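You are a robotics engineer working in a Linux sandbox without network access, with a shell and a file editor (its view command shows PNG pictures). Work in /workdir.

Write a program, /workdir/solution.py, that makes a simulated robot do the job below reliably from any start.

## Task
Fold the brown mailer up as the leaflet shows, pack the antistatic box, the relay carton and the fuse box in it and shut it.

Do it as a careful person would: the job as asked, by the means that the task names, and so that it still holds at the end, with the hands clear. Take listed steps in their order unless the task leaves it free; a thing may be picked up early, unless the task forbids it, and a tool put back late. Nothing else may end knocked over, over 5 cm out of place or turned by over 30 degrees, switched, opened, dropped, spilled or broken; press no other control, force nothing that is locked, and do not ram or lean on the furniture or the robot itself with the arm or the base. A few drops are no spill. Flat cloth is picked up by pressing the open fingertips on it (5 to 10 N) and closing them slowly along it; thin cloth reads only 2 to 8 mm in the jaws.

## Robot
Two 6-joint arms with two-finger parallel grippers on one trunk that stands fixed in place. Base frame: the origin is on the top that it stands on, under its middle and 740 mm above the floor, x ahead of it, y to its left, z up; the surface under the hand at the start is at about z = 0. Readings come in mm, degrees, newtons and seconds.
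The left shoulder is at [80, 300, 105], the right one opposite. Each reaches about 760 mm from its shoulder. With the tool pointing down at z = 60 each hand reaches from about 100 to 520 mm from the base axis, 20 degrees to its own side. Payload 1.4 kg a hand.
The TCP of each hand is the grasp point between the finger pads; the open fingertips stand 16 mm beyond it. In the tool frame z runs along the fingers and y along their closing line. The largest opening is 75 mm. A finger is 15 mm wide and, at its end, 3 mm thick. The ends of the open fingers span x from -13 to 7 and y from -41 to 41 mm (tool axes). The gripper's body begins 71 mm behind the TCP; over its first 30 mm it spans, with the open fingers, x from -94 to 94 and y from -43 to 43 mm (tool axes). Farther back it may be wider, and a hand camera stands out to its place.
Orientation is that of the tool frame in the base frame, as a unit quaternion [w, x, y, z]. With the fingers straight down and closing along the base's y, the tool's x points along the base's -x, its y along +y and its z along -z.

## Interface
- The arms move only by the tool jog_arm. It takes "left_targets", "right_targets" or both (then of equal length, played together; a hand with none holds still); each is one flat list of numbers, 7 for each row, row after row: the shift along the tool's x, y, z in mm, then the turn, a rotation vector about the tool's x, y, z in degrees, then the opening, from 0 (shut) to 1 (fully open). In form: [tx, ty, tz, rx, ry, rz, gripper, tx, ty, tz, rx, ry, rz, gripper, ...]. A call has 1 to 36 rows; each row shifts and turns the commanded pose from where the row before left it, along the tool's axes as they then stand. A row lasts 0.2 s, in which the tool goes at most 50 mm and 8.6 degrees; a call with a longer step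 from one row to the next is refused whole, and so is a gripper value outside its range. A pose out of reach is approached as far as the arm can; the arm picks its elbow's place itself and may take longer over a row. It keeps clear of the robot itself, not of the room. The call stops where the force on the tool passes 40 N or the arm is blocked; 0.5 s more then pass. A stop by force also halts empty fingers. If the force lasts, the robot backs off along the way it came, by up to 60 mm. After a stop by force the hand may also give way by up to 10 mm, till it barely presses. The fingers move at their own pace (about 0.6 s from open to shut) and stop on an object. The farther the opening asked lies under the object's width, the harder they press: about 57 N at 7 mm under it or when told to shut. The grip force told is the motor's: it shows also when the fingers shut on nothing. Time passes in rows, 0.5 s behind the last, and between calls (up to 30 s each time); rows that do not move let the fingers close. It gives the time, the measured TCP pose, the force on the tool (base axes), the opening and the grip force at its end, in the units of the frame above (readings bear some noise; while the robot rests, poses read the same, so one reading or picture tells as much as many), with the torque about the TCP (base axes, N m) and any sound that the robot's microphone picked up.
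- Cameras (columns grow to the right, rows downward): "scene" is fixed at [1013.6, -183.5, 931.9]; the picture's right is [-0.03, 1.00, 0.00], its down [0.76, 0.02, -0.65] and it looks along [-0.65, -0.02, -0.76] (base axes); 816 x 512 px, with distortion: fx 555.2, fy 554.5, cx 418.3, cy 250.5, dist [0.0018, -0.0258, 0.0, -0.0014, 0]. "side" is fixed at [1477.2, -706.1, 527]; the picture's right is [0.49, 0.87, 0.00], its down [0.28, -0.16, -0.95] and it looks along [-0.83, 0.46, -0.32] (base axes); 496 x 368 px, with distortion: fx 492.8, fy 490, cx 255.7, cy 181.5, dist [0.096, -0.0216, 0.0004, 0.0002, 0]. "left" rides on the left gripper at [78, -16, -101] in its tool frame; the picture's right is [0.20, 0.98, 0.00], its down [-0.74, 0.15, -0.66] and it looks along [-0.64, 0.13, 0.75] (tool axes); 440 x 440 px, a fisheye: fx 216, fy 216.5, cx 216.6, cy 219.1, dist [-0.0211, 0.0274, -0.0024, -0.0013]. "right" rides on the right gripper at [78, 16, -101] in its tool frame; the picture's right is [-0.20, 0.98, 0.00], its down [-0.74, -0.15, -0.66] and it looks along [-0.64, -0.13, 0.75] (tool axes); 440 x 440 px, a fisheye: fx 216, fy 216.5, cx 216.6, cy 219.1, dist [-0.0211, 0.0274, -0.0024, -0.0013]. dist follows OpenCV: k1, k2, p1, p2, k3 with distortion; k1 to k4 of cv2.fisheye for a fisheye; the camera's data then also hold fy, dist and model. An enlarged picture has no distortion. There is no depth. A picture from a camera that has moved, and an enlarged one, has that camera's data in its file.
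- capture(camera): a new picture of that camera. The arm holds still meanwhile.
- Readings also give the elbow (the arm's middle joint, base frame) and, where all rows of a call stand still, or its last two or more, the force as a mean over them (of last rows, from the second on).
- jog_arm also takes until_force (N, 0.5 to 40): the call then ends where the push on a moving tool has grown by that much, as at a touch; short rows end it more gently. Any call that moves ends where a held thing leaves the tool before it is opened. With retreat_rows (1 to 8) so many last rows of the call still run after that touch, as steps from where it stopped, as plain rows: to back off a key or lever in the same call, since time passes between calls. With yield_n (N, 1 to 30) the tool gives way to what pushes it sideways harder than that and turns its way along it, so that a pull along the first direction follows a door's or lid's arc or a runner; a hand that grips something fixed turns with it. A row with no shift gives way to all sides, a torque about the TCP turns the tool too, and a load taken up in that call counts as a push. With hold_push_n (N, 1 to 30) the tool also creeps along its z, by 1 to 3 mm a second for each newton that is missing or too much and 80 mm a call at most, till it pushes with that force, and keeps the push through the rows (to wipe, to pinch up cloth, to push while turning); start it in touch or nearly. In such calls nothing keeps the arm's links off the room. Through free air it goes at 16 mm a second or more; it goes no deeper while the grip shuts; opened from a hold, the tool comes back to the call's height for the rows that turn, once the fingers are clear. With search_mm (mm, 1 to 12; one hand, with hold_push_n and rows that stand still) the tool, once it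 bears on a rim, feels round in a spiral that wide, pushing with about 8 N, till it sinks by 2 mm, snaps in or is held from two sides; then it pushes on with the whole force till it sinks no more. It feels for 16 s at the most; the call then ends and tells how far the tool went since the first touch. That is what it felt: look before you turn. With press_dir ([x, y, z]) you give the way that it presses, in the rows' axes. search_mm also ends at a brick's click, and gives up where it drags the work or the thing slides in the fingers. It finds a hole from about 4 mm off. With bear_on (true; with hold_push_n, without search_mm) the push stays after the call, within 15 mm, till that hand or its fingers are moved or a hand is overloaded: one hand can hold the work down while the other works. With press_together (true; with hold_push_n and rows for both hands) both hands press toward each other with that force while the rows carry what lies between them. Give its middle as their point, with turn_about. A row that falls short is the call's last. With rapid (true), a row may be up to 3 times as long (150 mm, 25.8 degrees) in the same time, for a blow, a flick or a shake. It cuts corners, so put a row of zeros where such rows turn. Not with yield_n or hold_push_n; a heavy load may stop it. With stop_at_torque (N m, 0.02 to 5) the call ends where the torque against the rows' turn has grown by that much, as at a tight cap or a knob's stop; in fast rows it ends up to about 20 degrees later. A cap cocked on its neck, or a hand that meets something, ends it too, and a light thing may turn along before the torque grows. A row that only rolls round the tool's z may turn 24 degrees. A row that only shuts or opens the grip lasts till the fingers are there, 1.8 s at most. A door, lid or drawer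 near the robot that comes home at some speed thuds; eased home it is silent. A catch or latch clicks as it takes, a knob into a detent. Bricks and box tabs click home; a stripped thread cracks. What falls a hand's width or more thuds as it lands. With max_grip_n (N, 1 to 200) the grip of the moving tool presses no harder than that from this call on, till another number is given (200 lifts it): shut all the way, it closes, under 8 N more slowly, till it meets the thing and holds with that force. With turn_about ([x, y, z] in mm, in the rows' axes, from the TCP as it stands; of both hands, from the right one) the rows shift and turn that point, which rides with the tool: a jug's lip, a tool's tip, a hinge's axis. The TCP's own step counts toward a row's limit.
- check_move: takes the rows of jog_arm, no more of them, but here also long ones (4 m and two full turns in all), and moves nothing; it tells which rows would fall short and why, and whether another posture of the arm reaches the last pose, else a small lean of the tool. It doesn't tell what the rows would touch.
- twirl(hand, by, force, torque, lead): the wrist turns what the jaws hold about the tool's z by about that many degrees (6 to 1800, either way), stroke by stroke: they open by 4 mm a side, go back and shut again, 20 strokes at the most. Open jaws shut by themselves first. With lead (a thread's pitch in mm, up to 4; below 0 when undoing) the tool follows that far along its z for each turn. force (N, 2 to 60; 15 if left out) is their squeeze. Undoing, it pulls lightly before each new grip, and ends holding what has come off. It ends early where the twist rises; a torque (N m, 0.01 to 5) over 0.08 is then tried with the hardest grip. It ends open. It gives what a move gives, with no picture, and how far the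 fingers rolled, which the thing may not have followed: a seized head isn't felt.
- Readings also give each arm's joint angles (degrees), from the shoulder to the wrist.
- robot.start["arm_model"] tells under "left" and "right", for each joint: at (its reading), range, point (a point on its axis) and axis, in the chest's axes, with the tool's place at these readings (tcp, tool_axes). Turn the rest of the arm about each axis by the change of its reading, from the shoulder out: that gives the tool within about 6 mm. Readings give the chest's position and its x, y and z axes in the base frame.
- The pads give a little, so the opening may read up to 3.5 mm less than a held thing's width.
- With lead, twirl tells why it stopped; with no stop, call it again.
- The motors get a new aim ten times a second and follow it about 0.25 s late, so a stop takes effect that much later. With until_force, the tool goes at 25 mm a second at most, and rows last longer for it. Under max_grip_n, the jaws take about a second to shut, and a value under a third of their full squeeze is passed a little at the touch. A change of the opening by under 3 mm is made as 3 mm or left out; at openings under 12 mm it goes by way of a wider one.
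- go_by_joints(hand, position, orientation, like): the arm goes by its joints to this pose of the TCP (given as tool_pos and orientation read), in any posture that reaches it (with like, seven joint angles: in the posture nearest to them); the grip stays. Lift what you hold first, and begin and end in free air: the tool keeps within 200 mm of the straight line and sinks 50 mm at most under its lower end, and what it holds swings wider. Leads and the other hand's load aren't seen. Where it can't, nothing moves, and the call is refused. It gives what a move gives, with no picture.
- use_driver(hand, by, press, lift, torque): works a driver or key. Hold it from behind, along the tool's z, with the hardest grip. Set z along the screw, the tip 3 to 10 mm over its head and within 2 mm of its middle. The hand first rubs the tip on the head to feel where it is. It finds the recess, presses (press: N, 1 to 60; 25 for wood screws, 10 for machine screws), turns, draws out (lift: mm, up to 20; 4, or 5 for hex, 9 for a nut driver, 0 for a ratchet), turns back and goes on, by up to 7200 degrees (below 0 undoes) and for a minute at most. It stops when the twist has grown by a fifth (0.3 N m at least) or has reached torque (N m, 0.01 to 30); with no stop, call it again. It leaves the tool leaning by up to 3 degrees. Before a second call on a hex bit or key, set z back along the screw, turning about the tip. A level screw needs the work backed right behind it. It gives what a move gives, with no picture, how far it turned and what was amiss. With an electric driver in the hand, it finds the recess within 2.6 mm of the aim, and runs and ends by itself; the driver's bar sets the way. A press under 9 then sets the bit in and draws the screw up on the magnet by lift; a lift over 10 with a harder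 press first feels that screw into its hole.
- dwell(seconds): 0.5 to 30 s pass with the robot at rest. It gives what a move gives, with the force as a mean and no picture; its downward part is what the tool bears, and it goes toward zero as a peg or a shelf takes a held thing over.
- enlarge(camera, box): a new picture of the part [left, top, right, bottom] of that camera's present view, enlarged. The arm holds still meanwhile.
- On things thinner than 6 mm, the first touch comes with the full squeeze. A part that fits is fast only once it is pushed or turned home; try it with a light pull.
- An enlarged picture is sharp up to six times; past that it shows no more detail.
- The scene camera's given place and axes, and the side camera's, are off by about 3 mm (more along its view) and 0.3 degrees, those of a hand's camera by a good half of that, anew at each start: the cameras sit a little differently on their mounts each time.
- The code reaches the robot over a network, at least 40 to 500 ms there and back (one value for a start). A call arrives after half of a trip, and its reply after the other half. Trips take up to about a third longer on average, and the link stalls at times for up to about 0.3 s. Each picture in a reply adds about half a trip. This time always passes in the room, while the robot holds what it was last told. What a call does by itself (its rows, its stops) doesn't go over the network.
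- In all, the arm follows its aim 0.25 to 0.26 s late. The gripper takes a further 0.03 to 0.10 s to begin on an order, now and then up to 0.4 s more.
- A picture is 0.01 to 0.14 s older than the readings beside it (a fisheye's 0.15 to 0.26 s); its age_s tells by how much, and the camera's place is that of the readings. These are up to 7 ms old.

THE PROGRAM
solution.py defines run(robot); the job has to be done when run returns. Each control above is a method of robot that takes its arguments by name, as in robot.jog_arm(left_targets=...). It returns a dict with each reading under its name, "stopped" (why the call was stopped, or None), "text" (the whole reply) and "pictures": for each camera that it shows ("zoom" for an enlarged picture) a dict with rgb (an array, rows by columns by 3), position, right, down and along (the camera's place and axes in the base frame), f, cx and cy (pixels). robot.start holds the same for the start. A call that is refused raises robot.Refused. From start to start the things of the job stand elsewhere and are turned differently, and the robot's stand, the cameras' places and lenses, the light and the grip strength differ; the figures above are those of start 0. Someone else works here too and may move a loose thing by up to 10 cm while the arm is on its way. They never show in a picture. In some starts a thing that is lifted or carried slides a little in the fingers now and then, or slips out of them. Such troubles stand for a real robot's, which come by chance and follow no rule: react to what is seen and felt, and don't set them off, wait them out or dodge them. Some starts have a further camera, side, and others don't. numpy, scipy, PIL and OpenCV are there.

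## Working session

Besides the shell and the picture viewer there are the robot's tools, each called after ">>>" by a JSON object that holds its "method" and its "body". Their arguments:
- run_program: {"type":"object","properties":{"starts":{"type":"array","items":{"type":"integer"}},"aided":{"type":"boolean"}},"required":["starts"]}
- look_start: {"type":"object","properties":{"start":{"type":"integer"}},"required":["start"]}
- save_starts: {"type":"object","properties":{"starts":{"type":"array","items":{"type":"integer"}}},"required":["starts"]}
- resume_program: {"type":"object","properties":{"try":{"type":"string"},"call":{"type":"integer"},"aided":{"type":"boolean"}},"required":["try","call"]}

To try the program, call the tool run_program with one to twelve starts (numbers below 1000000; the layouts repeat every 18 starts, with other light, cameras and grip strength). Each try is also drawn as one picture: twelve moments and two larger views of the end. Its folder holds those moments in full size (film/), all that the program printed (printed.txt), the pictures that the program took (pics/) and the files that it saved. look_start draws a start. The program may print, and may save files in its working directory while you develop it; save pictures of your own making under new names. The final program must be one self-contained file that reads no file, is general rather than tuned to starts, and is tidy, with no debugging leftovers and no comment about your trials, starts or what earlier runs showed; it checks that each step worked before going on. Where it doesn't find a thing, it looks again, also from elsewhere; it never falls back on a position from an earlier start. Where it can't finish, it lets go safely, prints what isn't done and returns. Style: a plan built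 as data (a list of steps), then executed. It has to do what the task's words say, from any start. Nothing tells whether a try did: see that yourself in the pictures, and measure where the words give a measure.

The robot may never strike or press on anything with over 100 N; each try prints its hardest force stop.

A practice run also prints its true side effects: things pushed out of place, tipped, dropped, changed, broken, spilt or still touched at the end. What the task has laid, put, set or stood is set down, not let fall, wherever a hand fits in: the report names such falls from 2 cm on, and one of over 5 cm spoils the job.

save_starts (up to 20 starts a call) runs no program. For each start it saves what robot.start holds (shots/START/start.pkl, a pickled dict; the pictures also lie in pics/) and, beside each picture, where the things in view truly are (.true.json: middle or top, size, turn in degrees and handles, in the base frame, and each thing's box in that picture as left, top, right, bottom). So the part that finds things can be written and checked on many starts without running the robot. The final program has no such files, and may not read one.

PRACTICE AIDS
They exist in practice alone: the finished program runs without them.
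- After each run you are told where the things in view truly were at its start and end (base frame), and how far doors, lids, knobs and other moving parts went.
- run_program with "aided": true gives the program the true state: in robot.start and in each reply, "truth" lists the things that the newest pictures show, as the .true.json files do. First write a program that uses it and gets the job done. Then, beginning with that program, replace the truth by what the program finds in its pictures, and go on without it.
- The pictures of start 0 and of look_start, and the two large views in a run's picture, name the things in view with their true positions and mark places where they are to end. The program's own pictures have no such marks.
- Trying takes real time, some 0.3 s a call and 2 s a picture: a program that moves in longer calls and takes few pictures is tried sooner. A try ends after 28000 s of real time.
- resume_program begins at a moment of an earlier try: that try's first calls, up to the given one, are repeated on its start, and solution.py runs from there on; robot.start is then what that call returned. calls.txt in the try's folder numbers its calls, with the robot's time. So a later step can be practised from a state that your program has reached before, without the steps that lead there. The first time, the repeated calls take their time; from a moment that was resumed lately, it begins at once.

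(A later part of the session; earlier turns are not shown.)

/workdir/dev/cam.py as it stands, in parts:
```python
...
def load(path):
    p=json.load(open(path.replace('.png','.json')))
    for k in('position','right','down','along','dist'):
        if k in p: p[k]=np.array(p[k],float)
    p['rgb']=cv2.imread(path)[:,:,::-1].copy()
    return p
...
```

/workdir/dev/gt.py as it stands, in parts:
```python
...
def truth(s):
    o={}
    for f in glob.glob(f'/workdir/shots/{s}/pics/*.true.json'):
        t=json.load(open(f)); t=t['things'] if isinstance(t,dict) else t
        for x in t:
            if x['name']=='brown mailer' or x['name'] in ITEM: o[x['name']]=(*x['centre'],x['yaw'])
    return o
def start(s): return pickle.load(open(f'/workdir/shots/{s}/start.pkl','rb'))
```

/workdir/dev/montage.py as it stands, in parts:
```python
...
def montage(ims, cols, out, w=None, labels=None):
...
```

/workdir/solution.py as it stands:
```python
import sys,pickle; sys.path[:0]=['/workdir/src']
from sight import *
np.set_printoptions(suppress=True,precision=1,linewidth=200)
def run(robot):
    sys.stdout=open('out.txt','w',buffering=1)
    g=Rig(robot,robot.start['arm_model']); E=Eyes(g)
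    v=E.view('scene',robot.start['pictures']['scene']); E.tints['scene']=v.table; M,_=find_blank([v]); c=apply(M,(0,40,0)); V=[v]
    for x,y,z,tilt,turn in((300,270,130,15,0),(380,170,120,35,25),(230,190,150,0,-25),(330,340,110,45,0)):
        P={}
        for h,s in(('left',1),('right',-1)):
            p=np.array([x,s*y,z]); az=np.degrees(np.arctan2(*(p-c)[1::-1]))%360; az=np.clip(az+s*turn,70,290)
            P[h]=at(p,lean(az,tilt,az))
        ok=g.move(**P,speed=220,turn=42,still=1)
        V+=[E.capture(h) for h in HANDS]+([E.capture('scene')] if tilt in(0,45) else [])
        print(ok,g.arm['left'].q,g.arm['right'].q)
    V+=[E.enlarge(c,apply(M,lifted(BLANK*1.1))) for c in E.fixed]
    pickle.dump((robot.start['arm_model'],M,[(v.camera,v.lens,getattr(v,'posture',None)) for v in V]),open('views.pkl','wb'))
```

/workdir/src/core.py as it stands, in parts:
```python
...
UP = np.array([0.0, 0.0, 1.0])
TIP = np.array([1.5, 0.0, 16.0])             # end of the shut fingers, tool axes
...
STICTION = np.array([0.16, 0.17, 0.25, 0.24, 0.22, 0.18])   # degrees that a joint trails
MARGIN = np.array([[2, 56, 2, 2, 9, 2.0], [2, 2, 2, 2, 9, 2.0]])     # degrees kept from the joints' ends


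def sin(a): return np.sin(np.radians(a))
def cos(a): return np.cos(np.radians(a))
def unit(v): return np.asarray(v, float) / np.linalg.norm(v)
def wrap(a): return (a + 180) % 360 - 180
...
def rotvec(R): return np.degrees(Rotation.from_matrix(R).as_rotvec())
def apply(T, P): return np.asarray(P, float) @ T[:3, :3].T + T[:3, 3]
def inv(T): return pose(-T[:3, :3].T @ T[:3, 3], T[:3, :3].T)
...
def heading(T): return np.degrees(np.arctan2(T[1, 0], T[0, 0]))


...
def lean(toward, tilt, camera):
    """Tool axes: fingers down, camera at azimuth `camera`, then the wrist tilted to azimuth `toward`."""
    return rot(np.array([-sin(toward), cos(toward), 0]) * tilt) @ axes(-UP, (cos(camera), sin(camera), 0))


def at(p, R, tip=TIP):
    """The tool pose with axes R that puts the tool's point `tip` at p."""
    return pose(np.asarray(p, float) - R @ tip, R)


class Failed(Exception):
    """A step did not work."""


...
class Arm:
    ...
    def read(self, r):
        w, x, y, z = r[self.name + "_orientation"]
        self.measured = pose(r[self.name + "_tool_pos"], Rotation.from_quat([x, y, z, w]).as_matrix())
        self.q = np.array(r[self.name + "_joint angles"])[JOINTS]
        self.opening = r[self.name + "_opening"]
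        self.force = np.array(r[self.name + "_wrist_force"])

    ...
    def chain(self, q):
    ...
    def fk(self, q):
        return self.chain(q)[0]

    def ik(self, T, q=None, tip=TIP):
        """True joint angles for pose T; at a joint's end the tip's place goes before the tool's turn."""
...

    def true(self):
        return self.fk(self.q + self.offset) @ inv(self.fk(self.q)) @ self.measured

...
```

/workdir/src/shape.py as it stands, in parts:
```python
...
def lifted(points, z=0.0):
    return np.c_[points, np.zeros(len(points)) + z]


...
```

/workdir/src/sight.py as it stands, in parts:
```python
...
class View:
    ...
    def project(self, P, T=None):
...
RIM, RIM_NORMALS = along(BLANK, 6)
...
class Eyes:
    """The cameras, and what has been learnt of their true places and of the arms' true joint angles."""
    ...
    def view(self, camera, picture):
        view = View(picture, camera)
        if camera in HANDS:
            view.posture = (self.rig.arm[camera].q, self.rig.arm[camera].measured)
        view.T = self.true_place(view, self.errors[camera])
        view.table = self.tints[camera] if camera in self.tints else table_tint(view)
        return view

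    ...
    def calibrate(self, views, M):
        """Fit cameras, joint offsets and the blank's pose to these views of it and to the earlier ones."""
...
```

```bash
cd /workdir; cat > dev/t4.py <<'E'
import sys,glob,time; sys.path[:0]=['/workdir/src','/workdir/dev']
from sight import *; from gt import *; from montage import montage
np.set_printoptions(suppress=True,precision=1,linewidth=200)
class Fake:
    def __init__(s,n): s.start=start(n)
ims=[]
for d in sorted(glob.glob('/workdir/runs/054*')):
    n=int(d.split('start')[1]); model,M,L=pickle.load(open(d+'/views.pkl','rb')); g=Rig(Fake(n),model); E=Eyes(g); V=[]; t0=time.time()
    for c,lens,post in L:
        if post: g.arm[c].q,g.arm[c].measured=post
        V.append(E.view(c,lens))
    print(n,[(v.camera[0],(v.table*100).round().astype(int).tolist()) for v in V])
    M=E.calibrate(V,M); x,y,z,a=truth(n)['brown mailer']; print(' blank',np.r_[M[:2,3]-(x,y),wrap(heading(M)-a)],len(E.sightings),len(V),f'{time.time()-t0:.1f}s')
    print(' ',E.errors['left'][6:],E.errors['right'][6:],E.errors['scene'],np.linalg.norm(E.misfit,axis=1))
    for v in V:
        if v.camera in HANDS and n in(4,10):
            im=v.lens['rgb'][:,:,::-1].copy()
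            for u in v.project(apply(M,lifted(RIM,1.5))): cv2.circle(im,tuple(u.round().astype(int)),1,(0,0,255),-1)
            ims.append(im)
montage(ims,8,'/workdir/out/m1.png',w=230)
E
python3 dev/t4.py
```

```text
0 [('s', [8, -22]), ('l', [6, -20]), ('r', [8, -21]), ('l', [6, -20]), ('r', [8, -21]), ('l', [6, -21]), ('r', [8, -22]), ('s', [7, -21]), ('l', [6, -19]), ('r', [8, -21]), ('s', [8, -22]), ('s', [7, -21]), ('s', [6, -20])]
 blank [ 2.5 -3.  -0.1] 13 13 7.9s
  [-0.3  0.3 -0.  -1.  -2.1 -3.6] [ 0.4 -0.3  0.3 -1.5  2.   2.1] [ 1.5  1.9 -2.2  0.2  0.3  0.2] [0.3 2.8 0.8 0.9 1.1 1.5 0.8 0.6 2.1 1.2 0.4 1.1 0.6]
10 [('s', [6, -22]), ('l', [7, -15]), ('r', [11, -25]), ('l', [7, -14]), ('r', [11, -25]), ('l', [7, -15]), ('r', [11, -25]), ('s', [6, -22]), ('l', [-4, 5]), ('r', [11, -24]), ('s', [6, -22]), ('s', [6, -22]), ('s', [3, -19])]
 blank [ 1.3 -2.3 -0.6] 12 13 6.2s
  [ 0.5 -0.4  0.5 -1.3  1.3  1.6] [-0.5  0.2  0.1  0.2 -0.3 -0.7] [1.9 0.1 2.9 0.1 0.2 0.4] [0.5 1.3 0.5 1.8 0.6 1.1 1.4 0.6 1.4 0.7 0.8 0.3]
15 [('s', [8, -21]), ('l', [10, -21]), ('r', [9, -21]), ('l', [10, -20]), ('r', [9, -21]), ('l', [10, -21]), ('r', [9, -21]), ('s', [8, -20]), ('l', [0, -2]), ('r', [8, -20]), ('s', [8, -21]), ('s', [8, -21]), ('s', [19, -27])]
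 blank [-13.6  -2.3   0.2] 12 13 8.0s
  [-0.6  0.6  0.1  2.9 -1.   1.7] [-0.4  0.3  0.1  2.6 -1.2 -0.9] [-0.5 -0.8 19.5 -0.2 -0.2 -0.1] [0.9 1.4 1.3 1.  1.9 0.9 5.6 0.8 1.4 0.9 1.1 1. ]
4 [('s', [7, -15]), ('l', [10, -20]), ('r', [12, -19]), ('l', [10, -20]), ('r', [13, -19]), ('l', [10, -21]), ('r', [12, -19]), ('s', [7, -15]), ('l', [9, -18]), ('r', [12, -19]), ('s', [7, -15]), ('s', [7, -16]), ('s', [10, -20])]
 blank [ 2.5  0.3 -0.5] 13 13 8.0s
  [ 0.7  0.2 -0.1 -0.9  2.3 -0.2] [ 0.2  0.1  0.1 -0.8  0.4  0.3] [ 0.5  0.3  3.2 -0.1  0.1  0. ] [0.8 0.8 1.  0.9 0.7 0.5 1.2 0.7 1.  1.3 0.8 1.  0.2]
```

View /workdir/out/m1.png

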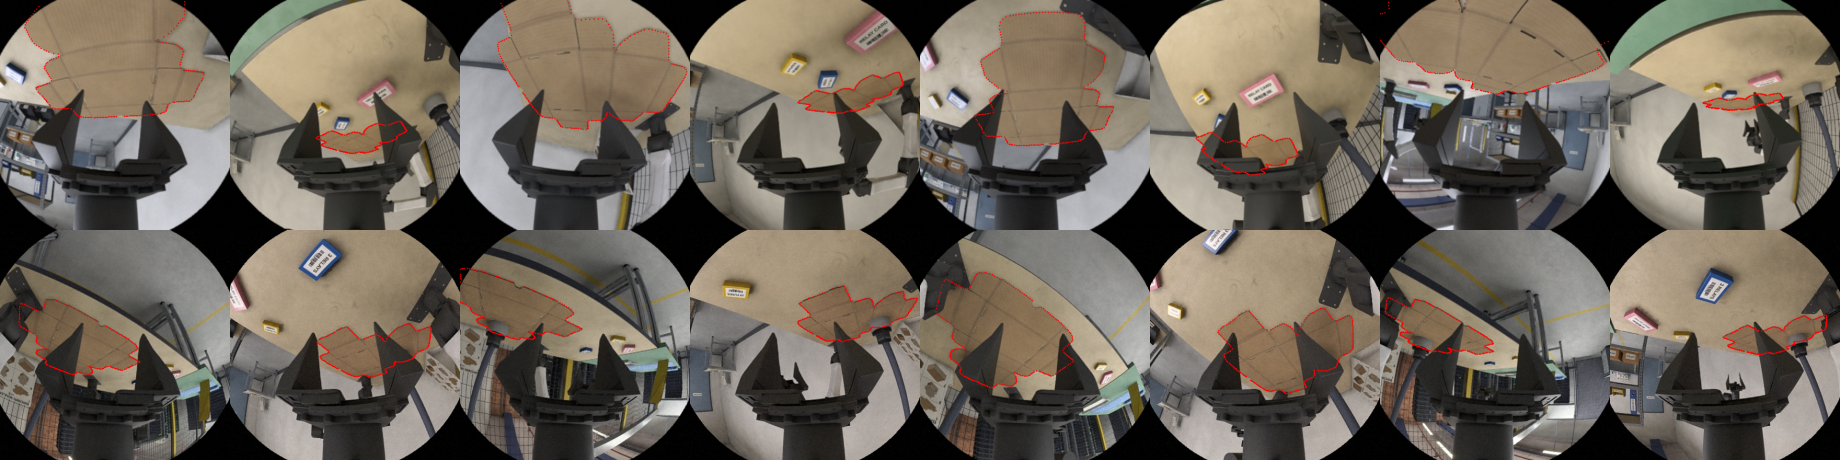

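```bash
cd /workdir; python3 - <<'E'
s=open('src/core.py').read()
s=s.replace('''class Failed(Exception):''','''def to_segment(points, a, b):
    """Distances of points from the segment a-b."""
    share = np.clip((points - a) @ (b - a) / ((b - a) @ (b - a) + 1e-9), 0, 1)
    return np.linalg.norm(points - a - share[..., None] * (b - a), axis=-1)


class Failed(Exception):''')
s=s.replace('''    def true(self):''','''    def links(self, q):
        """The arm as capsules (end, end, radius): foot, upper arm, then forearm, wrist and gripper."""
        T, P, A = self.chain(q)
        side = 18 if self.name == "right" else -18
        gripper = [((-44, 0, -95), (-44, 0, -150), 33), ((-78, -48, -78), (-78, 48, -78), 20), ((-10, -48, -78), (-10, 48, -78), 20),
                   ((86, side, -110), (-15, 0, -135), 18), ((86, side, -102), (86, side, -116), 22)]
        return [(P[0] * (1, 1, 0), P[0] * (1, 1, 0) + 110 * UP, 52), (P[1], P[2], 36), (P[2], P[3], 42),
                (P[4] - 55 * A[4], P[4] + 35 * A[4], 36)] + [(apply(T, a), apply(T, b), r) for a, b, r in gripper]

    def clearance(self, q):
        """How far (mm) wrist and gripper keep from the arm's own foot and upper arm and from the trunk."""
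        links = self.links(q)
        points = np.array([(a, (a + b) / 2, b) for a, b, _ in links[3:]])
        radii = np.array([[r] for _, _, r in links[3:]])
        return min((to_segment(points, a, b) - radii - r).min() for a, b, r in links[:2] + TRUNK)

    def solve(self, T, slack=1.0):
        """Joint angles that reach T within `slack` degrees, clear of the robot itself; None if there are none."""
        out = T[:2, 3] - self.points[0, :2]
        turn = np.degrees(np.arctan2(out[1], out[0]))
        roll = wrap(heading(T) - 180 - turn)
        q = self.ik(T, np.array([-turn, 15, 70, 60, 90, roll]))
        D = inv(T) @ self.fk(q)
        reached = np.linalg.norm(apply(D, TIP) - TIP) < 1 and np.linalg.norm(rotvec(D[:3, :3])) < slack
        return q if reached and self.clearance(q) > 22 else None

    def true(self):''')
s=s.replace('''

def sin(a)''','''TRUNK = [(0 * UP, 70 * UP, 55), (0 * UP, 700 * UP, 25)]


def sin(a)''',1)
s=s.replace("     # degrees kept from the joints' ends\n","     # degrees kept from the joints' ends\n").replace("endsTRUNK","ends\nTRUNK")
open('src/core.py','w').write(s)
E
sed -n 5,16p src/core.py; cat > dev/t5.py <<'E'
import sys,time; sys.path[:0]=['/workdir/src','/workdir/dev']
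from sight import *; from gt import *
np.set_printoptions(suppress=True,precision=1,linewidth=200)
S=start(0); a=Arm('right',S['arm_model']['right'],S); print(a.limits.T,a.axes,a.zero,a.points)
for az in(150,210): print(a.ik(at((330,-300,10),lean(0,0,az))))
print(a.ik(at((300,-200,10),lean(0,0,180))))
t0=time.time()
print('camera azimuth rel. to outward radial; rows r; entries: feasible pitches')
for r in(120,150,180,210,240,280,350,420,460,500,540,580,620):
    o=f'{r}: '
    for az in(60,90,120,150,180,210,240,270,300):
        ok=[p for p in(-30,-15,0,20,35,50) if all(a.solve(at((80+r,-300,z),lean(az,p,az))) is not None for z in(3,45))]
        o+=f'{az}:'+''.join('abcdef'[i] if p in ok else '.' for i,p in enumerate((-30,-15,0,20,35,50)))+' '
    print(o)
print(time.time()-t0)
E
python3 dev/t5.py
```

```text
HANDS = ("left", "right")
UP = np.array([0.0, 0.0, 1.0])
TIP = np.array([1.5, 0.0, 16.0])             # end of the shut fingers, tool axes
JOINTS = [0, 1, 3, 4, 5, 6]                  # the readings that belong to real joints
STIFFNESS = np.array([80, 80, 80, 10, 10, 10.0])       # N m / rad
STICTION = np.array([0.16, 0.17, 0.25, 0.24, 0.22, 0.18])   # degrees that a joint trails
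MARGIN = np.array([[2, 56, 2, 2, 9, 2.0], [2, 2, 2, 2, 9, 2.0]])     # degrees kept from the joints' ends
TRUNK = [(0 * UP, 70 * UP, 55), (0 * UP, 700 * UP, 25)]


def sin(a): return np.sin(np.radians(a))
[[-148.  -88.    2.  -88.    2. -118.]
 [ 173.  118.  175.   88.  178.  118.]] [[ 0.  0.  1.]
 [-0.  1.  0.]
 [-0.  1.  0.]
 [-0.  1.  0.]
 [-1. -0.  0.]
 [-0.  0. -1.]] [ 0.3 26.7 73.2 82.1 89.6  0.3] [[  60.  -300.    64.1]
 [  80.  -299.9  105. ]
 [ 198.5 -299.2  340.9]
 [ 450.2 -297.7  358.2]
 [ 487.2 -297.5  282.9]
 [ 446.5 -297.5  249. ]]
[ -4.2  12.5 113.7  53.8  90.   25.8]
[  4.2  12.5 113.7  53.8  90.  -25.8]
[ 19.3  10.9 115.7  53.4  90.   19.3]
camera azimuth rel. to outward radial; rows r; entries: feasible pitches
120: 60:...... 90:...... 120:abc... 150:ab.... 180:a..... 210:a..... 240:abc... 270:...... 300:...... 
150: 60:...... 90:..cde. 120:abcdef 150:abcd.. 180:ab.... 210:ab.... 240:abcdef 270:...de. 300:...... 
180: 60:...... 90:..cde. 120:abcdef 150:abcd.. 180:abc... 210:abc... 240:abcdef 270:...de. 300:...... 
210: 60:...... 90:..cde. 120:abcdef 150:abcde. 180:abcd.. 210:abcde. 240:abcdef 270:...de. 300:...... 
240: 60:...... 90:..cde. 120:abcdef 150:.bcdef 180:.bcde. 210:.bcdef 240:abcdef 270:...de. 300:...... 
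280: 60:...... 90:..cde. 120:abcdef 150:.bcdef 180:.bcdef 210:.bcdef 240:abcdef 270:...de. 300:...... 
350: 60:...... 90:..cdef 120:.bcdef 150:..cdef 180:..cdef 210:..cdef 240:.bcdef 270:...def 300:...... 
420: 60:...... 90:..cde. 120:..cdef 150:..cdef 180:..cdef 210:..cdef 240:..cdef 270:...de. 300:...... 
460: 60:...... 90:..cd.. 120:...def 150:...def 180:...def 210:...def 240:...def 270:...d.. 300:...... 
500: 60:...... 90:...... 120:...def 150:...def 180:...def 210:...def 240:...def 270:...... 300:...... 
540: 60:...... 90:...... 120:.....f 150:....ef 180:....ef 210:....ef 240:.....f 270:...... 300:...... 
580: 60:...... 90:...... 120:...... 150:....ef 180:....ef 210:....ef 240:...... 270:...... 300:...... 
620: 60:...... 90:...... 120:...... 150:.....f 180:.....f 210:.....f 240:...... 270:...... 300:...... 
9.51152777671814
```

```bash
cd /workdir; for r in 019 021 022 023 024 025 026 027 028 029 030 031 035 041 042 043; do echo "--- $r"; grep -v "^import\|^from\|^@guarded\|out=open\|g.save" runs/${r}_start0/solution.py | grep "hold\|pry\|slide\|ear(g\|side(g\|front(g\|home" | cut -c1-200 | head -8; done; grep -h "down:\|shut:\|tilt\|open:" runs/019_start0/out.txt | cut -c1-130 | sed -n '1,7p;15,22p'
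```

```text
--- 019
    slide(g,place(275,-30,90),{'left':(145,0),'right':(-145,0)}); home(g); allang(g)
    pry(g,'left',(250,-35),(1,0),(0,1),top=40); home(g)
    pry(g,'right',(-250,-35),(-1,0),(0,1),top=40); home(g); allang(g)
    pry(g,'right',(-60,-134),(0,-1),(-1,0),top=40); home(g); allang(g)
    hold(g,'left',(85,30),lean(-30,25,0))
    front(g,'right'); allang(g)
--- 021
    g.hold('left',(85,30),lean(-30,25,0))
    front(g)
--- 022
    g.hold('left',(45,27),lean(0,32,0),op=30)
    front(g)
--- 023
    g.letgo('left'); g.home(); g.refresh()
    g.hold('right',(-50,0),lean(180,25,180),op=50)
    ear(g,'left',1,82); g.look(); ear(g,'left',-1,92); g.home('left'); g.look()
    side(g,'left')
--- 024
    g.letgo('left'); g.home(); g.refresh()
    slide(g,place(325,-35,90),{'left':(145,0),'right':(-145,0)}); g.home('left')
    g.hold('right',(-50,0),lean(180,25,180),op=50)
    ear(g,'left',1,82); g.look(); ear(g,'left',-1,92); g.home('left'); A=g.look()
    side(g,'left')
--- 025
    ear(g,'left',1,82); g.look(); ear(g,'left',-1,92); g.home('left'); A=g.look()
    side(g,'left')
--- 026
    g.letgo('right'); g.home(); g.refresh()
    slide(g,place(362,-35,90),{'left':(145,0),'right':(-145,0)}); g.home('left')
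    g.hold('right',(-50,0),lean(180,25,180),op=50)
    ear(g,'left',1,82); g.look(); ear(g,'left',-1,92); g.home('left'); A=g.look()
    side(g,'left')
--- 027
    side(g,'left',part='b')
--- 028
    side(g,'left',part='b')
--- 029
    side(g,'left',part='b')
--- 030
    side(g,'left',part='b')
--- 031
    side(g,'left',part='cd')
--- 035
--- 041
    g.move(**{h:[Wy(88,26,0,32)]},still=3,squeeze=200); g.move(**{h:[Wy(88,100,0,32)]}); g.letgo('left'); g.home(); g.look()
--- 042
--- 043
    side(g,'right',part='c'); g.letgo('left'); g.home(); g.look()
err {'left': array([-8.9,  3.3,  0. ]), 'right': array([-4.5,  0.6,  0. ])} LBE=-37 RBE=-37 LFE=1 box=[294.0, -36.0, 2.0] 92.0 til
err {'left': array([0.2, 0.6, 0. ]), 'right': array([ 1.9, -1.9,  0. ])} LBE=-37 RBE=-37 LFE=1 box=[286.0, -33.0, 2.0] 92.0 tilt 0
slid LBE=-37 RBE=-37 RLW=6 box=[286.0, -33.0, 2.0] 92.0 tilt 0
  ALL LBE=-37 LFE=1 LIW=0 LLW=0 LOW=0 LWT=0 RBE=-37 RIW=0 RLW=6 ROW=0 RWT=0 =[286.0, -33.0, 2.0] 92.0 tilt 0
  down: A d=10.9 z=-5.3 B d=-65.3 z=-2.0 op=74.8 grip=0.1 Fn=1.3 Fz=11.1 RBE=-37 LBE=-37 RLW=6 box=[286.0, -33.0, 2.0] 92.0 tilt 0
  shut: A d=2.6 z=-5.6 B d=-64.4 z=-2.0 op=65.6 grip=11.9 Fn=2.3 Fz=10.5 RBE=-37 LBE=-37 RLW=6 box=[287.0, -32.0, 2.0] 92.0 tilt 0
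  tilt 10: A d=1.1 z=10.6 B d=-65.0 z=-1.0 op=65.6 grip=11.9 Fn=0.5 Fz=14.8 RIW=12 RWT=2 RBE=-37 RLW=6 LBE=-37 box=[287.0, -32.0, 
  tilt 10: A d=2.2 z=12.0 B d=-60.3 z=-0.1 op=62.2 grip=8.7 Fn=2.4 Fz=12.3 LIW=12 LWT=1 RIW=13 RWT=-1 LFE=1 LBE=-37 RBE=-37 RLW=6 
  tilt 20: A d=-1.4 z=23.3 B d=-61.1 z=1.2 op=62.2 grip=8.8 Fn=3.2 Fz=12.7 LIW=19 LWT=4 RIW=13 RWT=-1 LFE=1 LBE=-37 RBE=-37 RLW=6 
  tilt 30: A d=-8.0 z=34.3 B d=-63.0 z=2.1 op=62.2 grip=8.5 Fn=2.5 Fz=12.9 LIW=29 LWT=4 RIW=13 RWT=-1 LFE=1 LBE=-37 RBE=-37 RLW=6 
  tilt 40: A d=-14.8 z=43.6 B d=-63.6 z=2.7 op=62.2 grip=8.3 Fn=4.2 Fz=13.4 LIW=38 LWT=4 RIW=13 RWT=-1 LFE=1 LBE=-37 RBE=-37 RLW=6
  open: A d=-9.0 z=49.1 B d=-66.4 z=-0.1 op=74.1 grip=0.0 Fn=1.9 Fz=13.5 LIW=13 LWT=-1 RIW=13 RWT=-1 LFE=1 LBE=-37 RBE=-37 RLW=6 b
  off: A d=-1.9 z=87.8 B d=-78.5 z=86.7 op=75.1 grip=0.0 Fn=-1.8 Fz=1.3 RIW=13 RWT=-1 LIW=13 LWT=-1 LFE=1 RBE=-37 RLW=6 box=[287.0
  ALL LBE=-37 LFE=1 LIW=13 LLW=0 LOW=0 LWT=-1 RBE=-37 RIW=13 RLW=6 ROW=0 RWT=-1 =[287.0, -35.0, 2.0] 92.0 tilt 0
  down: A d=7.5 z=-3.4 B d=-68.7 z=0.8 op=74.8 grip=0.0 Fn=-2.0 Fz=14.8 LFE=1 LWT=-1 RLW=6 RIW=13 BW=82 LIW=13 RWT=-1 LBE=-37 box=
```

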